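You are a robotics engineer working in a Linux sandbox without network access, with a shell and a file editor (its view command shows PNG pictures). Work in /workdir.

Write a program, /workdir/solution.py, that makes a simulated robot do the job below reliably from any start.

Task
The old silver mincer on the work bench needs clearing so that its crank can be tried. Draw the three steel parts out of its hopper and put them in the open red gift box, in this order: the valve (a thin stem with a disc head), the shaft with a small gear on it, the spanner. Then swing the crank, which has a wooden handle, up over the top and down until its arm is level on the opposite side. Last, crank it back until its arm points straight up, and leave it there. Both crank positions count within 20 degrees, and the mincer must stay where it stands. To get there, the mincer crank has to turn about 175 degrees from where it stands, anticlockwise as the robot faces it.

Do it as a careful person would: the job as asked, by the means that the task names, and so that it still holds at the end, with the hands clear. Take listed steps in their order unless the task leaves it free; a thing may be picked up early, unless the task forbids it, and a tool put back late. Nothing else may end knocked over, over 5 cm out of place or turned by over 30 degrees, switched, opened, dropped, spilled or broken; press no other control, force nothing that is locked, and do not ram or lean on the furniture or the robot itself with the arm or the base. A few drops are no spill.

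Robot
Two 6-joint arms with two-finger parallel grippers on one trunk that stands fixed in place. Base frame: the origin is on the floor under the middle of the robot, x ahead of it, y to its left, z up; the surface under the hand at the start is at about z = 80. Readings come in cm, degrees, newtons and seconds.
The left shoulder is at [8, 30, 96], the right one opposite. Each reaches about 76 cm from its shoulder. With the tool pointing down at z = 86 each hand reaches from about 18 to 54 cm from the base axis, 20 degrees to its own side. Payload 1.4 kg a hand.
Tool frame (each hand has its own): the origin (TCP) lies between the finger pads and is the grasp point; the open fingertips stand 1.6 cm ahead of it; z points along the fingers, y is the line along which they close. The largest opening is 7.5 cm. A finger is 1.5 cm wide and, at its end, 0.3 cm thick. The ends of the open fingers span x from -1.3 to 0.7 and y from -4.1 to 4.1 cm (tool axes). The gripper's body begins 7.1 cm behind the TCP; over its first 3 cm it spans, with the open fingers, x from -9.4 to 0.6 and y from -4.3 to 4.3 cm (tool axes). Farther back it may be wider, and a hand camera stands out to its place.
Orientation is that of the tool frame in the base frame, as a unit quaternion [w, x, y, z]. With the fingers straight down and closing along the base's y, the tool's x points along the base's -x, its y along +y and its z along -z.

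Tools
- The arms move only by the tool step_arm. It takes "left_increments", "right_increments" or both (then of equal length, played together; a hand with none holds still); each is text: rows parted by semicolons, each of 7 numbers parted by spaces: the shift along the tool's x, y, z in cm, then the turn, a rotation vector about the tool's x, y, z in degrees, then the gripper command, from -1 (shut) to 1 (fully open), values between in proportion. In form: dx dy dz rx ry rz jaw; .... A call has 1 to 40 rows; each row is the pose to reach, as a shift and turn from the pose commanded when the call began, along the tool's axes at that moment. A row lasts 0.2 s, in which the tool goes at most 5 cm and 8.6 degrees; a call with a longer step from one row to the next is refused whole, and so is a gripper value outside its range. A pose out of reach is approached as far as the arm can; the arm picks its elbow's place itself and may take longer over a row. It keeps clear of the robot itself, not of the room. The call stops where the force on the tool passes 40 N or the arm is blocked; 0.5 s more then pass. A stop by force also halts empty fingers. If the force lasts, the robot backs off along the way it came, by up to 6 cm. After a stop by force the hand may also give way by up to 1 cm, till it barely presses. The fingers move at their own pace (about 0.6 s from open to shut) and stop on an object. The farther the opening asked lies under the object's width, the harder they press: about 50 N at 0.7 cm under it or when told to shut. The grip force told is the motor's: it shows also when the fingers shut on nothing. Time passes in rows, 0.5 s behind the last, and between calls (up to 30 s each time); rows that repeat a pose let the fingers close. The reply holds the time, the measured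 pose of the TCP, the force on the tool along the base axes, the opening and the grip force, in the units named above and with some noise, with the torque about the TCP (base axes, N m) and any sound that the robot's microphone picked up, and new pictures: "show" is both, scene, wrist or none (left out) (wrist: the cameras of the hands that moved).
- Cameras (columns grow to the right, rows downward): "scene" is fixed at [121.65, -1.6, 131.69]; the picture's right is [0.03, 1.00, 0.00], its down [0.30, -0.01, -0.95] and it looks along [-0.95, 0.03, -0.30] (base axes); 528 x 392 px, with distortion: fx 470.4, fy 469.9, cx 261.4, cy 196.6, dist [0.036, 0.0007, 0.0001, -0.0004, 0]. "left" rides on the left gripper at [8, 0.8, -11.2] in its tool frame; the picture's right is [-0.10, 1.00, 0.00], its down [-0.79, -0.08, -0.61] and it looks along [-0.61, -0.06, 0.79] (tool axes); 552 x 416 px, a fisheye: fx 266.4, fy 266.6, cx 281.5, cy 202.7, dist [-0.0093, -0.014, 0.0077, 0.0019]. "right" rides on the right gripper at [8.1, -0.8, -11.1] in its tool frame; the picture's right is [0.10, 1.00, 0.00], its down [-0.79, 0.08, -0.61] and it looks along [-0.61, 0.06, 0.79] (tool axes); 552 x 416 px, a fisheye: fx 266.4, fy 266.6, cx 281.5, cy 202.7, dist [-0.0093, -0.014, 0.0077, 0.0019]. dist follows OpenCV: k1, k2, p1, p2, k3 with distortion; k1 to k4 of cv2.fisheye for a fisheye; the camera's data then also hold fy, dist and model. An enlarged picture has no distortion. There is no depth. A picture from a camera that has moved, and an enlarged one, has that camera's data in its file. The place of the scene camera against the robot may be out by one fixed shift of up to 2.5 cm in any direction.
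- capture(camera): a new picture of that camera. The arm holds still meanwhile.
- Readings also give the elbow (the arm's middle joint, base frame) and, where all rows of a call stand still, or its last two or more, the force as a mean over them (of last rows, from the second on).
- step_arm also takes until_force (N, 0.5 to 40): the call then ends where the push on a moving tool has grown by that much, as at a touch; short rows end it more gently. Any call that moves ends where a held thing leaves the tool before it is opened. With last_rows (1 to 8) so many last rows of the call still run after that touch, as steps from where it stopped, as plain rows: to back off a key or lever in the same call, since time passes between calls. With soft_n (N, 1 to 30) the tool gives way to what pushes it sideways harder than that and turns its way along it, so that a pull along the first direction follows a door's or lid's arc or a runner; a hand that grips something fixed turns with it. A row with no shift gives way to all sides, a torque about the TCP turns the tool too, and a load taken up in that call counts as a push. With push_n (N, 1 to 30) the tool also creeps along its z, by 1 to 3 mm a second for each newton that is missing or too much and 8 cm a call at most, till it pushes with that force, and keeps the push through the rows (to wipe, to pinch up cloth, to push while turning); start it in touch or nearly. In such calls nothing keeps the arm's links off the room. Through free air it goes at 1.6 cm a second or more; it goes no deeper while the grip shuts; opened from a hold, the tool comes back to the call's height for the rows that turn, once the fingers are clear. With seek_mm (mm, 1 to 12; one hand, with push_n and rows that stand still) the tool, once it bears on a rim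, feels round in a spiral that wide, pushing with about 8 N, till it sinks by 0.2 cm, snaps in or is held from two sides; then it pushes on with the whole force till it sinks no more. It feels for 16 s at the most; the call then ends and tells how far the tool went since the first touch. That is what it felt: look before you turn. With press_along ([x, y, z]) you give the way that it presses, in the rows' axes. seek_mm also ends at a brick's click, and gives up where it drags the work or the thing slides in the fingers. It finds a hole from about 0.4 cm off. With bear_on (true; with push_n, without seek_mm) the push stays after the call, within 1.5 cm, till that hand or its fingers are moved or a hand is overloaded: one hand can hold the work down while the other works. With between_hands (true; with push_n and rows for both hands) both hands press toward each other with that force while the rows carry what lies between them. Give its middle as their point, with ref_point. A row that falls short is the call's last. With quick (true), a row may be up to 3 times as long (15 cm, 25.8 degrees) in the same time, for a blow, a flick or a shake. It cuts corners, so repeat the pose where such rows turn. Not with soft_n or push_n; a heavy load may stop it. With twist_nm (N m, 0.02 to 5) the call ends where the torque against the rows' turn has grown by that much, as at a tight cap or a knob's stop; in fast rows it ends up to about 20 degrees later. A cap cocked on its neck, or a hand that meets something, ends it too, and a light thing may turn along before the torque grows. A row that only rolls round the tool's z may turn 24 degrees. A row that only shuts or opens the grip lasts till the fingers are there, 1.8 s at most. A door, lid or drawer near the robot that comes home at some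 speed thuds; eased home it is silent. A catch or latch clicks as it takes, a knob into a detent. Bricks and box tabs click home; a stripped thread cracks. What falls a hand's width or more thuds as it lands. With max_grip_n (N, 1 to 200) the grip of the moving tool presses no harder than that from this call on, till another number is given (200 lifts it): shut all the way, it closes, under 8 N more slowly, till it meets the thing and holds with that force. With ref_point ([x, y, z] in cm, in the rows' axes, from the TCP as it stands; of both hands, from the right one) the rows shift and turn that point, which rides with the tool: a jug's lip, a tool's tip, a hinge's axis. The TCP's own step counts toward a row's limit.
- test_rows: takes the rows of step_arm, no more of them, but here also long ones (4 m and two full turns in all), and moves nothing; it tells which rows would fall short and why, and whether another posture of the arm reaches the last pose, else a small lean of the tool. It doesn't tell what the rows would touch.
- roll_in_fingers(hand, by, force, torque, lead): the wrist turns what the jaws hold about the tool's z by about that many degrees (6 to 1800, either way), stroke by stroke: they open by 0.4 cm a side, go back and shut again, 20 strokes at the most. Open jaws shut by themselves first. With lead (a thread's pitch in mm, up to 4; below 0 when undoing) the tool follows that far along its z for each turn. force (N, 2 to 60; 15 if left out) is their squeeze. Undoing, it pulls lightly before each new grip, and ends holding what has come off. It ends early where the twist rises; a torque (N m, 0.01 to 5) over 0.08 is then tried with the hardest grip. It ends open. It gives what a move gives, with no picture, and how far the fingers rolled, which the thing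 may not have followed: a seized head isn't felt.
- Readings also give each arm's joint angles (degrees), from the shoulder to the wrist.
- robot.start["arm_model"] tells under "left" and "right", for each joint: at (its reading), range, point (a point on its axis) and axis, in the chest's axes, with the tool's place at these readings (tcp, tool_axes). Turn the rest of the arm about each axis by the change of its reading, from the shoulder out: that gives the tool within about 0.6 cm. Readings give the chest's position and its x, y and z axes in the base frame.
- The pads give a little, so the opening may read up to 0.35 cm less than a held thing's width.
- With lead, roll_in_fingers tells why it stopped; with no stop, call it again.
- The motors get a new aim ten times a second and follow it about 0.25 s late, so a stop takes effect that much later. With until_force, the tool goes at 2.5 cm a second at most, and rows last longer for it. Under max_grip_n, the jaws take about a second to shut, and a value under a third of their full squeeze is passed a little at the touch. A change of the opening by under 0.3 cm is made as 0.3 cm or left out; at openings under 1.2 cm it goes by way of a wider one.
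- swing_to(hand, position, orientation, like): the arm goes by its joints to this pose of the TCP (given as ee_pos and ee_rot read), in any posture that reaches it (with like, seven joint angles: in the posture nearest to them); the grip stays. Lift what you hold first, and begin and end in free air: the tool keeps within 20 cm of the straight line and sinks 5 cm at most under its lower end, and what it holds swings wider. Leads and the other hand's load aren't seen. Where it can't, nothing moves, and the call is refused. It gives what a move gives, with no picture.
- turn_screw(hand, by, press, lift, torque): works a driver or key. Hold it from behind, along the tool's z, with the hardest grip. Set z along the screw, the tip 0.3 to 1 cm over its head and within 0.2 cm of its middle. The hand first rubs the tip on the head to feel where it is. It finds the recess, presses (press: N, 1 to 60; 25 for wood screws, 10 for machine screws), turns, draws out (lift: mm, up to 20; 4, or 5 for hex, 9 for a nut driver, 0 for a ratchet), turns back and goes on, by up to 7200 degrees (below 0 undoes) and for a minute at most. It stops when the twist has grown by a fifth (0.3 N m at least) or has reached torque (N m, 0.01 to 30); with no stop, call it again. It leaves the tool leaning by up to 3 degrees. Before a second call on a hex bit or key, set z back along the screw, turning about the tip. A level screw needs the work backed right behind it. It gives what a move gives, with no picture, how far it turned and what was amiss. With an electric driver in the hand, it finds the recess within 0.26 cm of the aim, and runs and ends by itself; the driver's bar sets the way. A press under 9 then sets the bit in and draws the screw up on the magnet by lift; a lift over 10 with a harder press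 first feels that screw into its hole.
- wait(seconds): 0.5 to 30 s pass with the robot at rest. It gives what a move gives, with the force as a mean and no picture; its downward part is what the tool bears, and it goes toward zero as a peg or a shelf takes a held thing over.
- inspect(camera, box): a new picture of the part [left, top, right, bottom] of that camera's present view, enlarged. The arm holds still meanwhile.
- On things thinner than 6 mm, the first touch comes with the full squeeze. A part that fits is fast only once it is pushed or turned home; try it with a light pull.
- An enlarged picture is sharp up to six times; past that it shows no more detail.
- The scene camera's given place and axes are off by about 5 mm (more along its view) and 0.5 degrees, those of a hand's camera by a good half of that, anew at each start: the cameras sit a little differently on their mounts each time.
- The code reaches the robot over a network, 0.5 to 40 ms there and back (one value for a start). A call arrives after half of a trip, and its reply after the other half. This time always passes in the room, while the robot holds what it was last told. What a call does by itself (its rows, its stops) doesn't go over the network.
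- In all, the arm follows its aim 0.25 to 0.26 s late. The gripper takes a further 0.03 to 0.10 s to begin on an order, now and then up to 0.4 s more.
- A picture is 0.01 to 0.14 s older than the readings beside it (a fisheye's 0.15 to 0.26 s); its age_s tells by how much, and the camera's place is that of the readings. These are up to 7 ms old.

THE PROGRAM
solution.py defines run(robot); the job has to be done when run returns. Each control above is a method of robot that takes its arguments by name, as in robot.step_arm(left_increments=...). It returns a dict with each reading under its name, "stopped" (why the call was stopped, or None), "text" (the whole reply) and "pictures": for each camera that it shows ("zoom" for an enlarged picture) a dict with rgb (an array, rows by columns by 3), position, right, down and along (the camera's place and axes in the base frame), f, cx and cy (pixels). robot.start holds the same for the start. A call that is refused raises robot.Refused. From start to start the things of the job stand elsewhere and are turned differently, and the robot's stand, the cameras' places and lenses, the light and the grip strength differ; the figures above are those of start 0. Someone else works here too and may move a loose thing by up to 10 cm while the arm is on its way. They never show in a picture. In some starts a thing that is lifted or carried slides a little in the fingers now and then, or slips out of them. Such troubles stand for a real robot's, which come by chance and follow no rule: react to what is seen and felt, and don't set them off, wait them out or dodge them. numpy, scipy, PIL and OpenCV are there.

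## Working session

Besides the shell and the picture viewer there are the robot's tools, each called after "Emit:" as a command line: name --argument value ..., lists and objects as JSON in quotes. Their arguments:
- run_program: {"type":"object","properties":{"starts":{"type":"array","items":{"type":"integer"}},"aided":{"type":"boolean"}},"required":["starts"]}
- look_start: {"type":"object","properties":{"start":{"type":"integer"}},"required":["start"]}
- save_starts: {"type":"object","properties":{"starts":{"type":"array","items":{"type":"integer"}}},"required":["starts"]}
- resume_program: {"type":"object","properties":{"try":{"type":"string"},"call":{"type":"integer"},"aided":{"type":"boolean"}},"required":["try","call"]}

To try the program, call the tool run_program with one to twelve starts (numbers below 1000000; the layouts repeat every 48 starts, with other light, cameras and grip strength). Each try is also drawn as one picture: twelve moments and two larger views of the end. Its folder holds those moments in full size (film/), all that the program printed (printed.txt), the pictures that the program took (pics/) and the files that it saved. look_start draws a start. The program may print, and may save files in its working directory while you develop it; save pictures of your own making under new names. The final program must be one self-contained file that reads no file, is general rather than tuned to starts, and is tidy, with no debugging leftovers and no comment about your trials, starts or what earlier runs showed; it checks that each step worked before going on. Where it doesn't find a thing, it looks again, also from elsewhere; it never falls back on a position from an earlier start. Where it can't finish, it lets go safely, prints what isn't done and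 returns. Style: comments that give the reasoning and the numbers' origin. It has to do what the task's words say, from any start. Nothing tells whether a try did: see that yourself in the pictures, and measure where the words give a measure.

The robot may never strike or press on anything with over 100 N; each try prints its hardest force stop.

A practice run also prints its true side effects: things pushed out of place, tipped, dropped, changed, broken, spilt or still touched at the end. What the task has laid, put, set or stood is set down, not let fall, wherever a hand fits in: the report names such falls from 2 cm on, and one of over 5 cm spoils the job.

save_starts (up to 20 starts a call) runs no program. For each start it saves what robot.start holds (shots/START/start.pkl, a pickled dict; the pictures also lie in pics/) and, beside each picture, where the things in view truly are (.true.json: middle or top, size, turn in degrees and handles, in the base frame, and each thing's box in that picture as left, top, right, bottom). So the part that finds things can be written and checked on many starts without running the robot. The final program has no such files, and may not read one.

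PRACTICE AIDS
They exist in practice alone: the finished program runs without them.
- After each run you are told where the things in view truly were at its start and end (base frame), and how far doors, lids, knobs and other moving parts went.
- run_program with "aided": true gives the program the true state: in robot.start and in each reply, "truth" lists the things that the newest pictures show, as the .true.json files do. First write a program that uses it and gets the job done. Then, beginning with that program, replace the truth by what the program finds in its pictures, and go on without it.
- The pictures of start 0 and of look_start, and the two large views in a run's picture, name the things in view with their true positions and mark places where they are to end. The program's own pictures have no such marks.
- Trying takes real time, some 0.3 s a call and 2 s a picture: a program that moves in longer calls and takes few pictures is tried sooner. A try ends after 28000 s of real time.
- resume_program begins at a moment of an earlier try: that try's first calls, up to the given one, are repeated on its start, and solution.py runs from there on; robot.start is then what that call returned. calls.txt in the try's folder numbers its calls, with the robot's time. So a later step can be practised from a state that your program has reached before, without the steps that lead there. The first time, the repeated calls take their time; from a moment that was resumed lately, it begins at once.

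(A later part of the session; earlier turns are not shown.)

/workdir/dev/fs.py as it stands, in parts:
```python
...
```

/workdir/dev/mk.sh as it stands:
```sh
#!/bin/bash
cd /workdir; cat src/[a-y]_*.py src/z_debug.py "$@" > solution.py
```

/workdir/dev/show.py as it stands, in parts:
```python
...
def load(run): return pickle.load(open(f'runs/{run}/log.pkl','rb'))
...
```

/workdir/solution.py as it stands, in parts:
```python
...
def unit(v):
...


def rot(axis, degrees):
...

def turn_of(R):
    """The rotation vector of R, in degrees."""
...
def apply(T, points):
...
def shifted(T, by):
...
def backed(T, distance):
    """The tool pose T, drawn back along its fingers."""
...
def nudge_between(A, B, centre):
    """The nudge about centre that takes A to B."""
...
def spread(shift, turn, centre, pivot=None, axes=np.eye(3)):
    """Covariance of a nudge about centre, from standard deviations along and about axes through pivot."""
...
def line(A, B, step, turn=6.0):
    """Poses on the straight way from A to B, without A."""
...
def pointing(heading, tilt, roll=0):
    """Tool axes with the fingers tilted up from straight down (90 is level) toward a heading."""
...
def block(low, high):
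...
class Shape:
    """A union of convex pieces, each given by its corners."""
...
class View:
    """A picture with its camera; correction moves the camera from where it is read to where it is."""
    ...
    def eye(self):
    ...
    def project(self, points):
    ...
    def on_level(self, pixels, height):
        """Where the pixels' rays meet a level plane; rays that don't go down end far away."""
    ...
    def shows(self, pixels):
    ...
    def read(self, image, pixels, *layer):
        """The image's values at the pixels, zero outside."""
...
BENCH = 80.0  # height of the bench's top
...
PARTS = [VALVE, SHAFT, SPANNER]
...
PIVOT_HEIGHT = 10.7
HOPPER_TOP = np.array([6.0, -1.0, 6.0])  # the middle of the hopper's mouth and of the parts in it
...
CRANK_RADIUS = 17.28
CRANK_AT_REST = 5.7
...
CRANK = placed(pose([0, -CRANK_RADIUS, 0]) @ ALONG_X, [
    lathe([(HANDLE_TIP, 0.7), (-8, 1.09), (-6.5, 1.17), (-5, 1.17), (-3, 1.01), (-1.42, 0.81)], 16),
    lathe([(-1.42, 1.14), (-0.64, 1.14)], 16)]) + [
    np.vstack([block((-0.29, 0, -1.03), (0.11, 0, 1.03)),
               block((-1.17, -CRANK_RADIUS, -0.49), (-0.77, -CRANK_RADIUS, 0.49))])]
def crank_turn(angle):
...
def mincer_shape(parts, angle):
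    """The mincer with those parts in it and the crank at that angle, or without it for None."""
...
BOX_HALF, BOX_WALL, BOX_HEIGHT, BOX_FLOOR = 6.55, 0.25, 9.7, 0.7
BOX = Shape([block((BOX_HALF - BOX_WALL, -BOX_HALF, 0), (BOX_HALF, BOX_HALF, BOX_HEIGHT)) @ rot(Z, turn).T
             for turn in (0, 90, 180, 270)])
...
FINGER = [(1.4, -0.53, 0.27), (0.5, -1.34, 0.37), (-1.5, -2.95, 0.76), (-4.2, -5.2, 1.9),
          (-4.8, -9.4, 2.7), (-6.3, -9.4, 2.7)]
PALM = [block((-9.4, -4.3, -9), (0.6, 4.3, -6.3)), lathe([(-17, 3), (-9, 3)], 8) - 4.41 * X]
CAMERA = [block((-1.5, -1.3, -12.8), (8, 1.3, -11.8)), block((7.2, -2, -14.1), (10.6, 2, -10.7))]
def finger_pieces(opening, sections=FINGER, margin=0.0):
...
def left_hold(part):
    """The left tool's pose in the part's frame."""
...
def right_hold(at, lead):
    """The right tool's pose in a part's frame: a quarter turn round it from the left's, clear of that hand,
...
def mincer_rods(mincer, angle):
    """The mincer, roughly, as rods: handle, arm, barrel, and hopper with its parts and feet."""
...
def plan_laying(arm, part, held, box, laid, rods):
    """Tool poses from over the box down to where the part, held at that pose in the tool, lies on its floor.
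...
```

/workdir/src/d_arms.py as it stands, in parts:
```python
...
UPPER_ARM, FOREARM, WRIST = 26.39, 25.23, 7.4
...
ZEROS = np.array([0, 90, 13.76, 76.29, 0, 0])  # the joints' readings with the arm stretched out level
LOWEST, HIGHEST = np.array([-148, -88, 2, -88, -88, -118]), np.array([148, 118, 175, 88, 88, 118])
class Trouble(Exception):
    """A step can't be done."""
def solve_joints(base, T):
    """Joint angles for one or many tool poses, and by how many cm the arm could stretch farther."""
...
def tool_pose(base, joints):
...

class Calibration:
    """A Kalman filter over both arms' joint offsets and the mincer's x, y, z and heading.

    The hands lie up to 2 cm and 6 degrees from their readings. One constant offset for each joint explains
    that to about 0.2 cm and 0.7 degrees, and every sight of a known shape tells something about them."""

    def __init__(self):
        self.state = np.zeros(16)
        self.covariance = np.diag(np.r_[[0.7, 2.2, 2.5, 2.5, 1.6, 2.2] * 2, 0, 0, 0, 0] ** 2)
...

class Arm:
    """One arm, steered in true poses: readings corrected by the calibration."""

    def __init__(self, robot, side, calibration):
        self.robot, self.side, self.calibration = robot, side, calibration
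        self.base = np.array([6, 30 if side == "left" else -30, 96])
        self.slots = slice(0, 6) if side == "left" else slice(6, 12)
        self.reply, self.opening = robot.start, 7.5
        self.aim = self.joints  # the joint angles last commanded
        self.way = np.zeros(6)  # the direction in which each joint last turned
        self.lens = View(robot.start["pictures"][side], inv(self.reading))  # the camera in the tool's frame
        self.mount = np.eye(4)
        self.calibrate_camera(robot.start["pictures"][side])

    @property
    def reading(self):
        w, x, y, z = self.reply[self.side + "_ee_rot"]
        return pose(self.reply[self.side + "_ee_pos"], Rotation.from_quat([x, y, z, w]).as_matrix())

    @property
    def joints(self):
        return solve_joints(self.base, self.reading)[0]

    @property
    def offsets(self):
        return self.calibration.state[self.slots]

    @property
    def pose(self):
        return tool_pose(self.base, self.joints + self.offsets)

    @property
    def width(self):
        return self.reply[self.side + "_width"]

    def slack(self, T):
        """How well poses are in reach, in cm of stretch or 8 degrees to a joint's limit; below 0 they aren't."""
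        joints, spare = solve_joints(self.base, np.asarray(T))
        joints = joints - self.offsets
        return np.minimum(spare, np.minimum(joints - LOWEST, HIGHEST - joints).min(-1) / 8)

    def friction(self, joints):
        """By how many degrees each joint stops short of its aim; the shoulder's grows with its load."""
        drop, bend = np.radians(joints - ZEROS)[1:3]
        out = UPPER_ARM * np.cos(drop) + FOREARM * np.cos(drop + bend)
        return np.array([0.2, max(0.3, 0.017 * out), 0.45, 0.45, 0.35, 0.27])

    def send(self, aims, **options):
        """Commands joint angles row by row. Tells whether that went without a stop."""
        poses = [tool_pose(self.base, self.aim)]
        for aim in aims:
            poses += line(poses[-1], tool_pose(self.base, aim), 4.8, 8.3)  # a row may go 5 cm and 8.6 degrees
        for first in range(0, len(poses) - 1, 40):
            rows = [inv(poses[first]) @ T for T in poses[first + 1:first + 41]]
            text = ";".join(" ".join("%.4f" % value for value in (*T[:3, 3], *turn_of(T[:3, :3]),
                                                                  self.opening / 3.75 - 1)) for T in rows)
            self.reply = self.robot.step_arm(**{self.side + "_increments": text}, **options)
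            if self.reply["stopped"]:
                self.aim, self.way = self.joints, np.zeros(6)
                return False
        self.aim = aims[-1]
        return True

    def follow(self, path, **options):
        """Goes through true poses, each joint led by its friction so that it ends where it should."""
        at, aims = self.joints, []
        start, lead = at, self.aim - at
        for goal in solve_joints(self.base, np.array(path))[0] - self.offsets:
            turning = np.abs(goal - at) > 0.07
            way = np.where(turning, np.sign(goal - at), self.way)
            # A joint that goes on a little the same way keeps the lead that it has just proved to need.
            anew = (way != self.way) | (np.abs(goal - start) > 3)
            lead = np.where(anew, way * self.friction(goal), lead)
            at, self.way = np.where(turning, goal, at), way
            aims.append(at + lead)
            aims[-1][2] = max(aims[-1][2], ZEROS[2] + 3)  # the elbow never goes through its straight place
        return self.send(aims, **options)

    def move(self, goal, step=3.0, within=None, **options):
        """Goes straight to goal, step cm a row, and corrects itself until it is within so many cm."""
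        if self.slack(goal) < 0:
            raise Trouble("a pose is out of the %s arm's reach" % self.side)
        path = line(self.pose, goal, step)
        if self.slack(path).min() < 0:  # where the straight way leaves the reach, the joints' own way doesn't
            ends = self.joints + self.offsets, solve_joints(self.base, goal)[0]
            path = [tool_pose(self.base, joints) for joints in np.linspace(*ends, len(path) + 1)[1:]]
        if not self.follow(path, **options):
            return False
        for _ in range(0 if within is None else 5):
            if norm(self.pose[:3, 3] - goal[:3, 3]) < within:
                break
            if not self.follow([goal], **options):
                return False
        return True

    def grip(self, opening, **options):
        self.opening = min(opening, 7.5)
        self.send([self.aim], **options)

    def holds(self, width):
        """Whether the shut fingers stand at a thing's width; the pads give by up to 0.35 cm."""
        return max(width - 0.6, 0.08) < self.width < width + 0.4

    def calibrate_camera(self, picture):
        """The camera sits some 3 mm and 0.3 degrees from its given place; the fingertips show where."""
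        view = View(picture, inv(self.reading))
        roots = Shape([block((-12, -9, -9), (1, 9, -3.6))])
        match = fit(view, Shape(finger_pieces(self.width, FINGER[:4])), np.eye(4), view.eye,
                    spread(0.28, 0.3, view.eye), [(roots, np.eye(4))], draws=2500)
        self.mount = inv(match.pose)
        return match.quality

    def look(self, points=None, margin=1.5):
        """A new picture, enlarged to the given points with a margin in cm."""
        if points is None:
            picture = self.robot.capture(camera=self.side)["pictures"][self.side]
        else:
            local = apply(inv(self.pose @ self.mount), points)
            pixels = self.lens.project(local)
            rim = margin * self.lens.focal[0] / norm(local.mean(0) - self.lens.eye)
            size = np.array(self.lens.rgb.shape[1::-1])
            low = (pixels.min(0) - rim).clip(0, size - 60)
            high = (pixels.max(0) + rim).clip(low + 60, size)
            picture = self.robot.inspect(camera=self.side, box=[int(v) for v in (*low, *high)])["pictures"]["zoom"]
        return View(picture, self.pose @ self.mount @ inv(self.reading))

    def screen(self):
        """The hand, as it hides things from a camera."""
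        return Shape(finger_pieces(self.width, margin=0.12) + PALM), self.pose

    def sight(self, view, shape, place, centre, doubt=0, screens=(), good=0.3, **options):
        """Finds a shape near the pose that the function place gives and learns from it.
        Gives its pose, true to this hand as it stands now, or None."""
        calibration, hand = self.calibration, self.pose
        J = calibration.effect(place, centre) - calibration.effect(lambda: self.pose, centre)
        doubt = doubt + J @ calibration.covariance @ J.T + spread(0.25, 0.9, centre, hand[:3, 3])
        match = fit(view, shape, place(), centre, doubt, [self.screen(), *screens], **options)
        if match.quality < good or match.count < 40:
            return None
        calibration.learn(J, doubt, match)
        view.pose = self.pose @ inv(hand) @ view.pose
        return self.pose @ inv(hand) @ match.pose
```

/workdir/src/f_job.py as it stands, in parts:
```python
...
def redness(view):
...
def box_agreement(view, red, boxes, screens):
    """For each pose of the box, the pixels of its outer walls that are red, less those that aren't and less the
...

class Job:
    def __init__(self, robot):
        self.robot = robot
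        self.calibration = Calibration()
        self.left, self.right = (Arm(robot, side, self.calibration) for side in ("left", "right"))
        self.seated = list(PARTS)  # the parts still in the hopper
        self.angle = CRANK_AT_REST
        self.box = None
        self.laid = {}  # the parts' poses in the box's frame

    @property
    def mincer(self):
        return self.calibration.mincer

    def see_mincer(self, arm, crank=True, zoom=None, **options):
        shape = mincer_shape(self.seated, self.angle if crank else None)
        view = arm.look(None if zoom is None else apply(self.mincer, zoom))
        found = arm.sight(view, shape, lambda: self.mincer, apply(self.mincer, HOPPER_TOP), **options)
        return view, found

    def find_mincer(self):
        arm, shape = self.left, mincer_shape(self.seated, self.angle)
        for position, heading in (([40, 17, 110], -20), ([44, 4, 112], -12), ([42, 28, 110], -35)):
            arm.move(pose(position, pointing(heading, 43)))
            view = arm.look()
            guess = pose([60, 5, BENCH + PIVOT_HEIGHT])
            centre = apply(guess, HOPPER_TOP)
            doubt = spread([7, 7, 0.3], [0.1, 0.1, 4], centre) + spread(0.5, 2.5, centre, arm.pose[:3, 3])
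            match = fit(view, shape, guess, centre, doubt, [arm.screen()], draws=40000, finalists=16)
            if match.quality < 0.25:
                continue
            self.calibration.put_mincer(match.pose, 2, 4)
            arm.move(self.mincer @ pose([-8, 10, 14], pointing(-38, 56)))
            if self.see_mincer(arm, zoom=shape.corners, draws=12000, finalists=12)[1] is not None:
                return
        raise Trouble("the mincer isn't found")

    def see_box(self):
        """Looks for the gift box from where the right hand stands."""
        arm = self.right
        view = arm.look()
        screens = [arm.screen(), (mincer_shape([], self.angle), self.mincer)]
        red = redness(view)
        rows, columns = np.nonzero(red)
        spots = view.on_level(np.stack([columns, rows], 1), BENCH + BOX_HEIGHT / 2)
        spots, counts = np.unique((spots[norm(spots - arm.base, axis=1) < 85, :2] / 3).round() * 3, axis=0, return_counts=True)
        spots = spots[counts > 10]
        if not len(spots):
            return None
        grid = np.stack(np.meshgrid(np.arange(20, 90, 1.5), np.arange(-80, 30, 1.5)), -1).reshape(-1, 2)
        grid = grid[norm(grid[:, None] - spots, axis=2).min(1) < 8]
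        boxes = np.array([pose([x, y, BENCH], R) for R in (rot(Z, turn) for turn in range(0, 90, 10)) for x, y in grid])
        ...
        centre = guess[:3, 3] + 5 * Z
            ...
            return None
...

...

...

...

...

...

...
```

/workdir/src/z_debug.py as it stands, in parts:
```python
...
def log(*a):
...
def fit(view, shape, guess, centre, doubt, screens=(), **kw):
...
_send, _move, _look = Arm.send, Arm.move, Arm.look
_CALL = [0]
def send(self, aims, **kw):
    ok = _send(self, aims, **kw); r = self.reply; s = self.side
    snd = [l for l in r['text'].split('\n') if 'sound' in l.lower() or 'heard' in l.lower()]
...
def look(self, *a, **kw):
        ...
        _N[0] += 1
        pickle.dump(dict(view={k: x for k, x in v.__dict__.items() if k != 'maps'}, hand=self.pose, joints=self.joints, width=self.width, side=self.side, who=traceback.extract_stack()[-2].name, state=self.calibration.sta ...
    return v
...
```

View /workdir/dev/m.png

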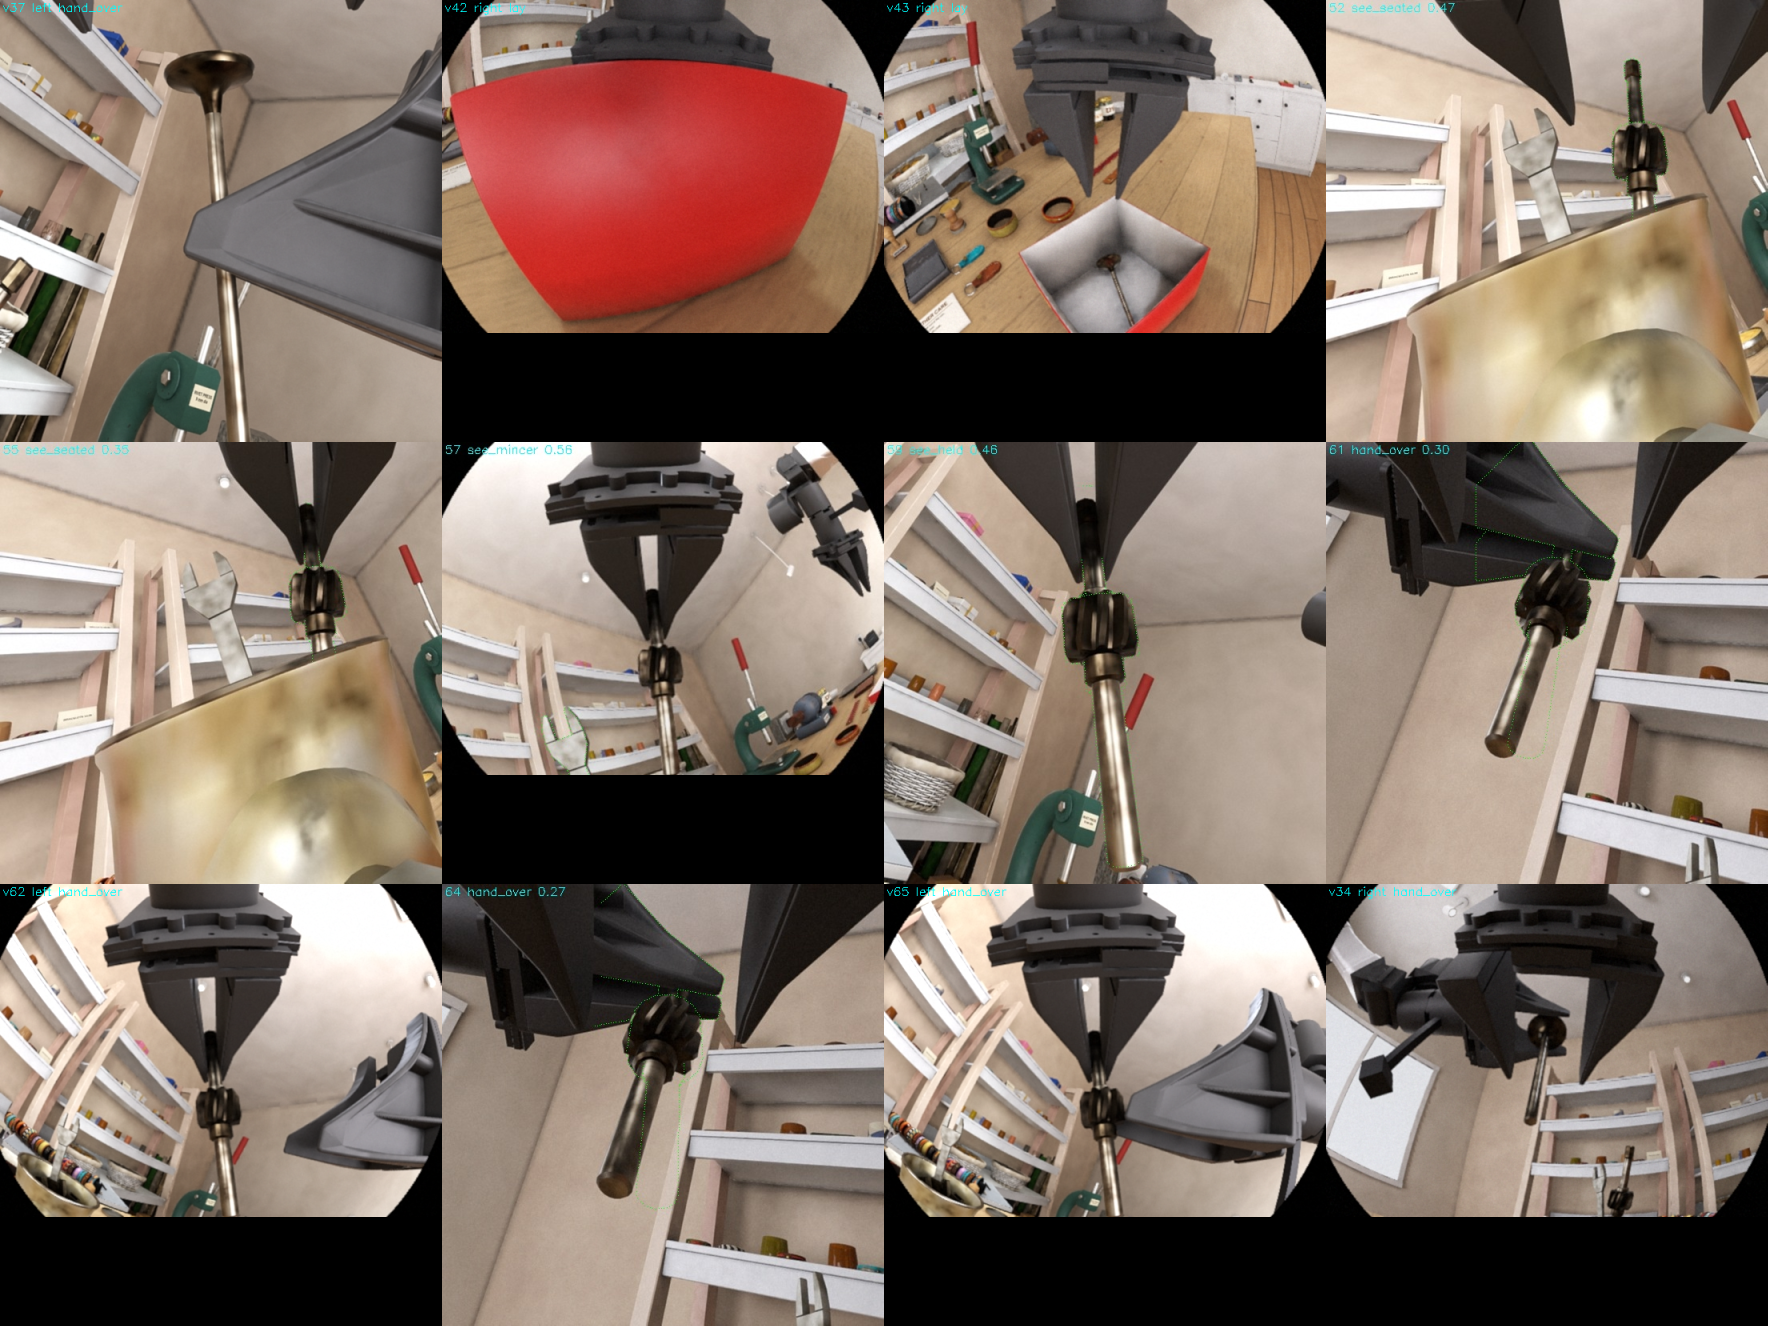

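```bash
cd /workdir && python - <<'EOF'
s=open('src/d_arms.py').read()
a=s.index('class Calibration:'); b=s.index('class Arm:')
s=s[:a]+'''class Belief:
    """A Kalman filter over everything that the pictures tell about, in named groups of numbers.

    The hands lie up to 2 cm and 6 degrees from their readings. One constant offset for each joint explains
    that to about 0.2 cm and 0.7 degrees; the rest, the play, holds only near one posture. Every sight of a
    known shape tells something about both."""

    PLAY = 0.5  # degrees in each joint

    def __init__(self):
        sizes = {"left": 6, "right": 6, "left play": 6, "right play": 6,  # joint offsets
                 "mincer": 4, "box": 4,  # x, y, z, heading
                 "crank": 1, "part": 6}  # its angle; shift and turn of the part in hand or about to be taken
        ends = np.cumsum(list(sizes.values()))
        self.slots = {name: slice(end - size, end) for (name, size), end in zip(sizes.items(), ends)}
        self.state, self.covariance = np.zeros(ends[-1]), np.zeros((ends[-1], ends[-1]))
        for side in ("left", "right"):
            self.reset(side, 0, [0.7, 2.2, 2.5, 3, 1.8, 3])
            self.reset(side + " play", 0, self.PLAY)

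    def __getitem__(self, name):
        return self.state[self.slots[name]]

    def scale(self, name, factor):
        slot = self.slots[name]
        self.state[slot] *= factor
        self.covariance[slot] *= factor
        self.covariance[:, slot] *= factor

    def loosen(self, name, deviations):
        slot = self.slots[name]
        self.covariance[slot, slot] += np.diag(np.square(deviations) * np.ones(len(self[name])))

    def reset(self, name, values, deviations):
        self.scale(name, 0)
        self.state[self.slots[name]] = values
        self.loosen(name, deviations)

    def travel(self, side, degrees):
        """What was learnt about an arm's play fades over some 40 degrees of its joints' travel."""
        kept = np.exp(-degrees / 40)
        self.scale(side + " play", kept)
        self.loosen(side + " play", self.PLAY * np.sqrt(1 - kept ** 2))

    def standing(self, name):
        return pose(self[name][:3], rot(Z, self[name][3]))

    def stand(self, name, T, height, shift, turn):
        self.reset(name, [*T[:2, 3], height, turn_of(T[:3, :3])[2]], [shift, shift, 0.2, turn])

    def effect(self, place, centre):
        """How each number of the state nudges the pose that the function place gives."""
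        before, columns = place(), []
        for i in range(len(self.state)):
            self.state[i] += 0.01
            columns.append(nudge_between(before, place(), centre) / 0.01)
            self.state[i] -= 0.01
        return np.array(columns).T

    def learn(self, J, doubt, match):
        gain = self.covariance @ J.T @ inv(doubt)
        self.state += gain @ match.d
        self.covariance -= gain @ (doubt - match.covariance) @ gain.T


'''+s[b:]
a=s.index('class Arm:')
s=s[:a]+'''class Arm:
    """One arm, steered in true poses: its readings corrected by the belief."""

    def __init__(self, robot, side, belief):
        self.robot, self.side, self.belief = robot, side, belief
        self.base = np.array([6, 30 if side == "left" else -30, 96])
        self.reply = self.reading = self.joints = self.width = None
        self.note(robot.start)
        self.opening = 7.5
        self.aim = self.joints  # the joint angles last commanded
        self.way = np.zeros(6)  # the direction in which each joint last turned
        self.sag = np.zeros(6)  # how far each joint gives under the load
        self.lens = View(robot.start["pictures"][side], inv(self.reading))  # the camera in the tool's frame
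        self.mount = np.eye(4)
        self.calibrate_camera(robot.start["pictures"][side])

    def note(self, reply):
        w, x, y, z = reply[self.side + "_ee_rot"]
        self.reading = pose(reply[self.side + "_ee_pos"], Rotation.from_quat([x, y, z, w]).as_matrix())
        self.reply, self.joints = reply, solve_joints(self.base, self.reading)[0]
        self.width = reply[self.side + "_width"]

    @property
    def offsets(self):
        return self.belief[self.side] + self.belief[self.side + " play"]

    @property
    def pose(self):
        return tool_pose(self.base, self.joints + self.offsets)

    def slack(self, T):
        """How well poses are in reach, in cm of stretch or 8 degrees to a joint's limit; below 0 they aren't."""
        joints, spare = solve_joints(self.base, np.asarray(T))
        joints = joints - self.offsets
        return np.minimum(spare, np.minimum(joints - LOWEST, HIGHEST - joints).min(-1) / 8)

    @staticmethod
    def friction(joints):
        """By how many degrees each joint stops short of its aim; the shoulder's grows with its load."""
        drop, bend = np.radians(joints - ZEROS)[1:3]
        out = UPPER_ARM * np.cos(drop) + FOREARM * np.cos(drop + bend)
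        return np.array([0.17, max(0.3, 0.019 * out), 0.55, 0.5, 0.33, 0.25])

    def send(self, aims, **options):
        """Commands joint angles row by row. Tells whether that went without a stop."""
        before, poses = self.joints, [tool_pose(self.base, self.aim)]
        for aim in aims:
            poses += line(poses[-1], tool_pose(self.base, aim), 4.8, 8.3)  # a row may go 5 cm and 8.6 degrees
        for first in range(0, len(poses) - 1, 40):
            rows = [inv(poses[first]) @ T for T in poses[first + 1:first + 41]]
            text = ";".join(" ".join("%.4f" % value for value in (*T[:3, 3], *turn_of(T[:3, :3]),
                                                                  self.opening / 3.75 - 1)) for T in rows)
            self.note(self.robot.step_arm(**{self.side + "_increments": text}, **options))
            if self.reply["stopped"]:
                break
        self.belief.travel(self.side, norm(self.joints - before))
        self.aim = self.joints if self.reply["stopped"] else aims[-1]
        return not self.reply["stopped"]

    def follow(self, path, **options):
        """Goes through true poses, each joint led by its friction and sag so that it ends where it should."""
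        at = start = self.joints
        lead, aims = self.aim - at, []
        for goal in solve_joints(self.base, np.array(path))[0] - self.offsets:
            turning, far = np.abs(goal - at) > 0.1, np.abs(goal - start) > 2
            way = np.where(turning, np.sign(goal - at), self.way)
            # A joint that goes on a little the same way keeps the lead that it has just proved to need.
            # One that turns back a little gets less than its friction, as falling short is easier to mend.
            fresh = self.sag + way * self.friction(goal) * np.where(far, 1, 0.7)
            lead = np.where(far | (way != self.way), fresh, lead)
            at, self.way = np.where(turning, goal, at), way
            aims.append(at + lead)
            aims[-1][2] = max(aims[-1][2], ZEROS[2] + 3)  # the elbow never goes through its straight place
        if not self.send(aims, **options):
            self.way = np.zeros(6)
            return False
        given = (self.aim - self.joints - self.way * self.friction(self.joints)).clip(-2, 2)
        self.sag += np.where(self.way * (self.joints - start) > 0.3, 0.5 * (given - self.sag), 0)
        return True

    def move(self, goal, step=3.0, within=None, **options):
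        """Goes straight to goal, step cm a row, and corrects itself until it is within so many cm."""
        if self.slack(goal) < 0:
            raise Trouble("a pose is out of the %s arm's reach" % self.side)
        path = line(self.pose, goal, step)
        if self.slack(path).min() < 0:  # where the straight way leaves the reach, the joints' own way doesn't
            ends = self.joints + self.offsets, solve_joints(self.base, goal)[0]
            path = [tool_pose(self.base, joints) for joints in np.linspace(*ends, len(path) + 1)[1:]]
        if not self.follow(path, **options):
            return False
        for _ in range(0 if within is None else 5):
            if norm(self.pose[:3, 3] - goal[:3, 3]) < within:
                break
            if not self.follow([goal], **options):
                return False
        return True

    def grip(self, opening, **options):
        self.opening = min(opening, 7.5)
        self.send([self.aim], **options)

    def holds(self, width):
        """Whether the shut fingers stand at a thing's width; the pads give by up to 0.35 cm."""
        return max(width - 0.6, 0.08) < self.width < width + 0.4

    def calibrate_camera(self, picture):
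        """The camera sits some 3 mm and 0.3 degrees from its given place; the fingertips show where."""
        view = View(picture, inv(self.reading))
        roots = Shape([block((-12, -9, -9), (1, 9, -3.6))])
        match = fit(view, Shape(finger_pieces(self.width, FINGER[:4])), np.eye(4), view.eye,
                    spread(0.28, 0.3, view.eye), [(roots, np.eye(4))], draws=2500)
        self.mount = inv(match.pose)
        return match.quality

    def look(self, points=None, margin=1.5):
        """A new picture, enlarged to the given points with a margin in cm."""
        if points is None:
            picture = self.robot.capture(camera=self.side)["pictures"][self.side]
        else:
            local = apply(inv(self.pose @ self.mount), points)
            pixels = self.lens.project(local)
            rim = margin * self.lens.focal[0] / norm(local.mean(0) - self.lens.eye)
            size = np.array(self.lens.rgb.shape[1::-1])
            low = (pixels.min(0) - rim).clip(0, size - 60)
            high = (pixels.max(0) + rim).clip(low + 60, size)
            picture = self.robot.inspect(camera=self.side, box=[int(v) for v in (*low, *high)])["pictures"]["zoom"]
        return View(picture, self.pose @ self.mount @ inv(self.reading))

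    def screen(self):
        """The hand, as it hides things from a camera."""
        return Shape(finger_pieces(self.width, margin=0.12) + PALM), self.pose

    def sight(self, view, shape, place, centre, screens=(), good=0.3, **options):
        """Looks in this hand's view for a shape near the pose that the function place gives, and learns from
        it. Tells whether it was found. centre is a point in the shape's frame, about the middle of what shows."""
        view.pose = self.pose @ self.mount @ self.lens.pose
        centre = apply(place(), centre)
        J = self.belief.effect(place, centre) - self.belief.effect(lambda: self.pose, centre)
        doubt = J @ self.belief.covariance @ J.T + spread(0.08, 0.5, centre)  # the shapes' own faults
        match = fit(view, shape, place(), centre, doubt, [self.screen(), *screens], **options)
        if match.quality < good or match.count < 40:
            return False
        self.belief.learn(J, doubt, match)
        return True


'''
open('src/d_arms.py','w').write(s)

s=open('src/f_job.py').read()
s=s[:s.index('class Job:')]+'''class Job:
    def __init__(self, robot):
        self.robot, self.belief = robot, Belief()
        self.left, self.right = (Arm(robot, side, self.belief) for side in ("left", "right"))
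        self.belief.reset("crank", CRANK_AT_REST, 1)
        self.seated = list(PARTS)  # the parts still in the hopper
        self.laid = {}  # the parts' poses in the box's frame
        self.part = self.anchor = self.nominal = None

    def mincer(self):
        return self.belief.standing("mincer")

    def box(self):
        return self.belief.standing("box")

    def angle(self):
        return self.belief["crank"][0]

    def crank(self):
        return self.mincer() @ crank_turn(self.angle())

    def track(self, part, anchor, nominal, shift, turn):
        """Follows a part from now on, at the pose nominal in the frame that the function anchor gives.
        It may be shifted and turned from there by so much along and about that frame's axes."""
        self.part, self.anchor, self.nominal = part, anchor, nominal
        self.belief.reset("part", 0, [*shift, *turn])

    def part_pose(self):
        shift, turn = np.split(self.belief["part"], 2)
        return self.anchor() @ pose(shift, rot(turn, norm(turn))) @ self.nominal

    def see_mincer(self, arm, view, crank=True, **options):
        shape = mincer_shape(self.seated, self.angle() if crank else None)
        return arm.sight(view, shape, self.mincer, HOPPER_TOP, **options)

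    def find_mincer(self):
        arm, shape = self.left, mincer_shape(self.seated, self.angle())
        for position, heading in (([40, 17, 110], -20), ([44, 4, 112], -12), ([42, 28, 110], -35)):
            arm.move(pose(position, pointing(heading, 43)))
            view = arm.look()
            guess = pose([60, 5, BENCH + PIVOT_HEIGHT])
            centre = apply(guess, HOPPER_TOP)
            doubt = spread([7, 7, 0.3], [0.1, 0.1, 4], centre) + spread(0.7, 3, centre, arm.pose[:3, 3])
            match = fit(view, shape, guess, centre, doubt, [arm.screen()], draws=40000, finalists=16)
            if match.quality < 0.25:
                continue
            self.belief.stand("mincer", match.pose, BENCH + PIVOT_HEIGHT, 3, 4)
            if not self.see_mincer(arm, view, draws=12000, good=0.25):
                continue
            arm.move(self.mincer() @ pose([-8, 10, 14], pointing(-38, 56)))
            if self.see_mincer(arm, arm.look(apply(self.mincer(), shape.corners)), draws=8000):
                return
        raise Trouble("the mincer isn't found")

    def see_box(self, view):
        screens = [(mincer_shape([], self.angle()), self.mincer())]
        return self.right.sight(view, BOX, self.box, 6 * Z, screens, good=0.4)

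    def search_box(self):
        """Looks for the gift box from where the right hand stands."""
        arm = self.right
        view = arm.look()
        screens = [arm.screen(), (mincer_shape([], self.angle()), self.mincer())]
        red = redness(view)
        rows, columns = np.nonzero(red)
        spots = view.on_level(np.stack([columns, rows], 1), BENCH + BOX_HEIGHT / 2)
        spots, counts = np.unique((spots[norm(spots - arm.base, axis=1) < 85, :2] / 3).round() * 3, axis=0, return_counts=True)
        spots = spots[counts > 10]
        if not len(spots):
            return False
        grid = np.stack(np.meshgrid(np.arange(20, 90, 1.5), np.arange(-80, 30, 1.5)), -1).reshape(-1, 2)
        grid = grid[norm(grid[:, None] - spots, axis=2).min(1) < 8]
        boxes = np.array([pose([x, y, BENCH], R) for R in (rot(Z, turn) for turn in range(0, 90, 10)) for x, y in grid])
        agreement, share = box_agreement(view, red, boxes, screens)
        self.belief.stand("box", boxes[agreement.argmax()], BENCH, 2, 6)
        return share[agreement.argmax()] > 0.55 and self.see_box(view)

    def find_box(self):
        for position, heading in (([40, -30, 108], 0), ([42, -16, 110], -10), ([40, -42, 108], 15)):
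            self.right.move(pose(position, pointing(heading, 34)))
            if self.search_box():
                return
        raise Trouble("the gift box isn't found")

    def see_seated(self, part):
        arm = self.left
        zoom = np.vstack([apply(p.seat, np.vstack(p.bare)) for p in PARTS] + [HOPPER_TOP + [[0, 5, -3], [0, -5, -3]]])
        view = arm.look(apply(self.mincer(), zoom))
        if not self.see_mincer(arm, view, crank=False):
            return False
        others = mincer_shape([p for p in self.seated if p is not part], None)
        return arm.sight(view, Shape(part.bare), self.part_pose, part.head_at * Z, [(others, self.mincer())], draws=1000, finalists=4)

    def draw(self, part):
        arm = self.left
        self.track(part, lambda: self.mincer() @ part.seat @ pose(-4 * Z), pose(4 * Z), [0.05, 0.1, 0.15], [2, 1, 1])
        for back in (8, 2.5):
            arm.move(backed(self.part_pose() @ left_hold(part), back), within=0.3)
            if not self.see_seated(part):
                raise Trouble("the %s isn't found in the hopper" % part.name)
        hold = self.part_pose() @ left_hold(part)
        arm.move(hold, step=0.7, within=0.15)
        arm.grip(0)
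        if not arm.holds(part.head_width):
            raise Trouble("the %s isn't gripped" % part.name)
        self.track(part, lambda: arm.pose, inv(left_hold(part)), [0.4, 0.05, 0.3], [1, 4, 2])
        hold = arm.pose
        arm.move(hold @ pose([-5, 0, 0]), step=0.4, within=0.5)
        self.seated.remove(part)
        self.belief.loosen("mincer", [0.2, 0.2, 0, 1])
        arm.move(backed(hold @ pose([-5.5, 0, 0]), 8))

    def see_part(self, arm, others=(), **options):
        view = arm.look(apply(self.part_pose(), self.part.shape.corners), 2.5)
        for other in others:
            tips = Shape(finger_pieces(other.width, FINGER[:4]))
            roots = Shape([block((-12, -9, -9), (1, 9, -3.6))] + PALM + CAMERA)
            arm.sight(view, tips, lambda: other.pose, 0 * Z, [(roots, other.pose), (self.part.shape, self.part_pose())])
        return arm.sight(view, self.part.shape, self.part_pose, 0 * Z, [other.screen() for other in others], **options)

    def hand_over(self, part, hold):
        left, right = self.left, self.right
        meeting = pose(apply(self.mincer(), [-8, -4, 17]), rot(Z, -45) @ rot(X, -25))
        left.move(meeting @ left_hold(part), within=0.6)
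        self.see_part(left)
        right.grip(4.5)
        right.move(backed(self.part_pose() @ hold, 9))
        right.move(backed(self.part_pose() @ hold, 5), within=0.4)
        self.see_part(right, [left])
        right.move(backed(self.part_pose() @ hold, 2.5), within=0.3)
        self.see_part(left, [right])
        self.see_part(right, [left])
        log('held', nudge_between(np.eye(4), left_hold(part) @ inv(left.pose) @ self.part_pose(), np.zeros(3)))
        right.move(self.part_pose() @ hold, step=0.7, within=0.15)
        right.grip(0)
        left.grip(part.head_width + 2.5)
        self.track(part, lambda: right.pose, inv(hold), [0.3, 0.05, 0.3], [1, 3, 1])
        left.move(backed(left.pose, 6), step=1.5)
        left.grip(7.5)
        self.see_part(right)
        self.see_part(left, [right])
        log('held', nudge_between(np.eye(4), hold @ inv(right.pose) @ self.part_pose(), np.zeros(3)))
        left.move(shifted(left.pose, [-2, 10, 2]))

    def plan(self, part):
        return plan_laying(self.right, part, inv(self.right.pose) @ self.part_pose(), self.box(),
                           [self.box() @ T for T in self.laid.values()], mincer_rods(self.mincer(), self.angle()))[0]

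    def lay(self, part):
        arm = self.right
        path = self.plan(part)
        top = path[0]
        back = unit((top[:3, 3] - arm.base) * [1, 1, 0])
        over = shifted(top, 2 * Z - 4 * back)
        arm.move(shifted(over, 5 * Z - 3 * back))
        arm.move(over, within=0.6)
        box = self.box()
        self.belief.loosen("box", [0.7, 0.7, 0, 3])
        if not self.see_box(arm.look()):
            raise Trouble("box lost")
        self.see_part(arm)
        path = [self.box() @ inv(box) @ T for T in path]
        arm.move(path[0], within=0.3)
        for T in path[1:]:
            arm.move(T, step=0.8, within=0.25)
        self.laid[part] = inv(self.box()) @ self.part_pose()
        arm.grip(part.waist_width + 1.0)
        arm.follow(path[::-1])
        arm.look()
        arm.move(over)
        arm.grip(7.5)
        self.belief.loosen("box", [0.7, 0.7, 0, 3])
        self.see_box(arm.look())
        arm.move(shifted(over, 6 * Z - 5 * back))

    def see_crank(self, arm, body=True):
        view = arm.look()
        if body:
            self.see_mincer(arm, view, crank=False)
        return arm.sight(view, Shape(CRANK), self.crank, [-3, -12, 0], [(mincer_shape([], None), self.mincer())])

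    def swing(self, arm, hold, to):
        start = self.angle()
        angles = np.linspace(start, to, 2 + int(abs(to - start) / 3))[1:]
        arm.follow([self.mincer() @ crank_turn(a) @ hold(a) for a in angles])
        self.belief.reset("crank", to, 3)

    def turn_crank(self):
        left, right = self.left, self.right
        left.move(self.mincer() @ pose([-17, 10, 14], pointing(-30, 45)))
        top = pose([-5.5, -CRANK_RADIUS, 0], pointing(0, 45))
        right.move(backed(self.crank() @ top, 12))
        self.see_crank(right)
        right.move(backed(self.crank() @ top, 4), within=0.3)
        self.see_crank(right, False)
        right.move(self.crank() @ top, step=1, within=0.2)
        right.grip(0, max_grip_n=15)
        self.swing(right, lambda a: top, 30)
        right.grip(7.5)
        right.move(backed(right.pose, 8), step=1.5)
        right.move(self.mincer() @ pose([-20, -24, 14], pointing(40, 52)))
        self.see_crank(right)
        log('angle', self.angle(), self.belief['mincer'])

        def cage(angle):
            return pose([-5.5, -CRANK_RADIUS + 1.3, 0], rot(X, 90) @ pointing(0, 90))
        left.move(backed(self.crank() @ cage(0), 9), within=0.4)
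        self.see_crank(left, False)
        left.grip(5.5)
        left.move(self.crank() @ cage(0), step=1, within=0.3)
        self.see_crank(left, False)
        left.grip(2.9)
        for to in (60, 90, 120, 150, 180, 150, 120, 90):
            self.swing(left, cage, to)
            self.belief.loosen("mincer", [0.3, 0.3, 0, 1.5])
            self.see_crank(right)
            log('angle', to, self.angle(), self.belief['mincer'], apply(inv(left.pose) @ self.crank(), [-5.5, -CRANK_RADIUS, 0]))
            left.look()
        left.grip(6)
        left.move(backed(left.pose, 9), step=1.5)
        self.see_crank(right)
        log('angle', self.angle(), self.belief['mincer'])


'''
open('src/f_job.py','w').write(s)
s=open('src/z_debug.py').read()
s=s.replace("state=self.calibration.state.copy())","state=self.belief.state.copy())")
s=s.replace("    ok = _send(self, aims, **kw); r = self.reply","    q0, a0 = self.joints, self.aim; ok = _send(self, aims, **kw); _FR.append((self.side, q0, a0, np.array(aims), self.joints, self.width, self.opening)); pickle.dump(_FR, open('fr.pkl', 'wb')); r = self.reply").replace("_CALL = [0]","_FR = []")
open('src/z_debug.py','w').write(s)
EOF
sed -i 's/    im=cv2.imread(f.{run}\/f{n:03d}.jpg.)/    import os; f=f"{run}\/f{n:03d}.jpg"; im=cv2.imread(f) if os.path.exists(f) else None/' dev/fs.py
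cat > dev/r1.py <<'EOF'
def run(robot):
    job=Job(robot)
    try:
        for arm in (job.left,job.right): arm.move(shifted(arm.pose,[-2,0,12]))
        job.find_mincer(); job.find_box(); job.see_mincer(job.right,job.right.look())
        log(job.belief.state)
        for part in PARTS:
            job.draw(part)
            job.hand_over(part,right_hold(part.waist_at,26))
            job.lay(part)
            log(job.belief.state)
        job.turn_crank()
    except Exception: log(traceback.format_exc()); print(traceback.format_exc()[-300:])
EOF
dev/mk.sh dev/r1.py; python -m pyflakes solution.py 2>&1 | head
```

```text
python3.13: No module named pyflakes
```

Emit:
run_program --starts '[2]'

```text
start 2: the program ran to its end; ended at 281 s after 256 calls; force stops 0; side effects: none; picture: runs/011_start2/film.png
truly, at the start (base frame, cm): engine valve middle [73.3, 5.3, 97.8], turned 65.0 degrees; gift box middle [59.8, -33.9, 84.8], turned -19.0 degrees; pinion shaft middle [69.8, 1.8, 98.0], turned 65.0 degrees; old spanner middle [72.0, 5.2, 97.5], turned 65.0 degrees; mincer crank middle [62.6, -6.6, 91.9], turned to -56.8 degrees (shut 0.0, open 360.0); strap drawer middle [65.7, -30.0, 66.9], slid to 0.0 (shut 0.0, open 32.0); tag drawer middle [65.7, 20.5, 66.9], slid to 0.0 (shut 0.0, open 32.0); ribbon bracelet middle [77.5, 29.0, 81.1], turned -90.0 degrees; leather key fob middle [80.0, -25.9, 80.3], turned -90.0 degrees; mincer ornament middle [75.8, 4.9, 87.8], turned 90.0 degrees; corded bracelet middle [80.0, -44.0, 80.8], turned -90.0 degrees; sponge middle [80.0, 45.0, 81.6]; care card middle [78.5, -12.2, 80.1], turned -90.0 degrees
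truly, at the end (base frame, cm): engine valve middle [59.5, -32.5, 81.4], turned -95.0 degrees; gift box middle [59.8, -33.9, 84.8], turned -19.0 degrees; pinion shaft middle [59.7, -31.0, 81.5], turned -81.0 degrees; old spanner middle [59.5, -35.0, 81.3], turned -21.0 degrees; mincer crank middle [62.2, -6.2, 93.2], turned to -50.3 degrees (shut 0.0, open 360.0); mincer ornament middle [75.7, 4.8, 87.8], turned 89.0 degrees; mincer ring nut middle [77.2, 4.9, 90.7], turned to 0.0 degrees (shut 0.0, open 120.0); care card middle [78.5, -12.2, 80.1], turned -90.0 degrees; brown fob key ring middle [80.0, -21.8, 80.3], turned to -0.1 degrees (shut -120.0, open 120.0); strap drawer middle [65.7, -30.0, 66.9], slid to 0.0 (shut 0.0, open 32.0); leather key fob middle [80.0, -25.9, 80.3], turned -90.0 degrees; tag drawer middle [65.7, 20.5, 66.9], slid to 0.0 (shut 0.0, open 32.0); teal fob key ring middle [86.5, -21.8, 80.3], turned to -0.1 degrees (shut -120.0, open 120.0)
truly, parts that move: mincer crank turns from 0 (shut) to 360 (open) degrees: -56.8 at the start, -57.3 to 15.7 on the way, -50.3 at the end; strap drawer slides from 0 (shut) to 320 (open) mm: 0 at the start, 0 to 0 on the way, 0 at the end; tag drawer slides from 0 (shut) to 320 (open) mm: 0 at the start, 0 to 0 on the way, 0 at the end; mincer ring nut turns from 0 (shut) to 120 (open) degrees: 0 at the start, 0 to 0 on the way, 0 at the end; brown fob key ring turns from -120 (shut) to 120 (open) degrees: -0.1 at the start, -0.1 to -0.1 on the way, -0.1 at the end; brown fob rivet slides from 0 (shut) to 3 (open) mm: 0 at the start, 0 to 0 on the way, 0 at the end; teal fob rivet slides from 0 (shut) to 3 (open) mm: 0 at the start, 0 to 0 on the way, 0 at the end; teal fob key ring turns from -120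 (shut) to 120 (open) degrees: -0.1 at the start, -0.1 to -0.1 on the way, -0.1 at the end
```

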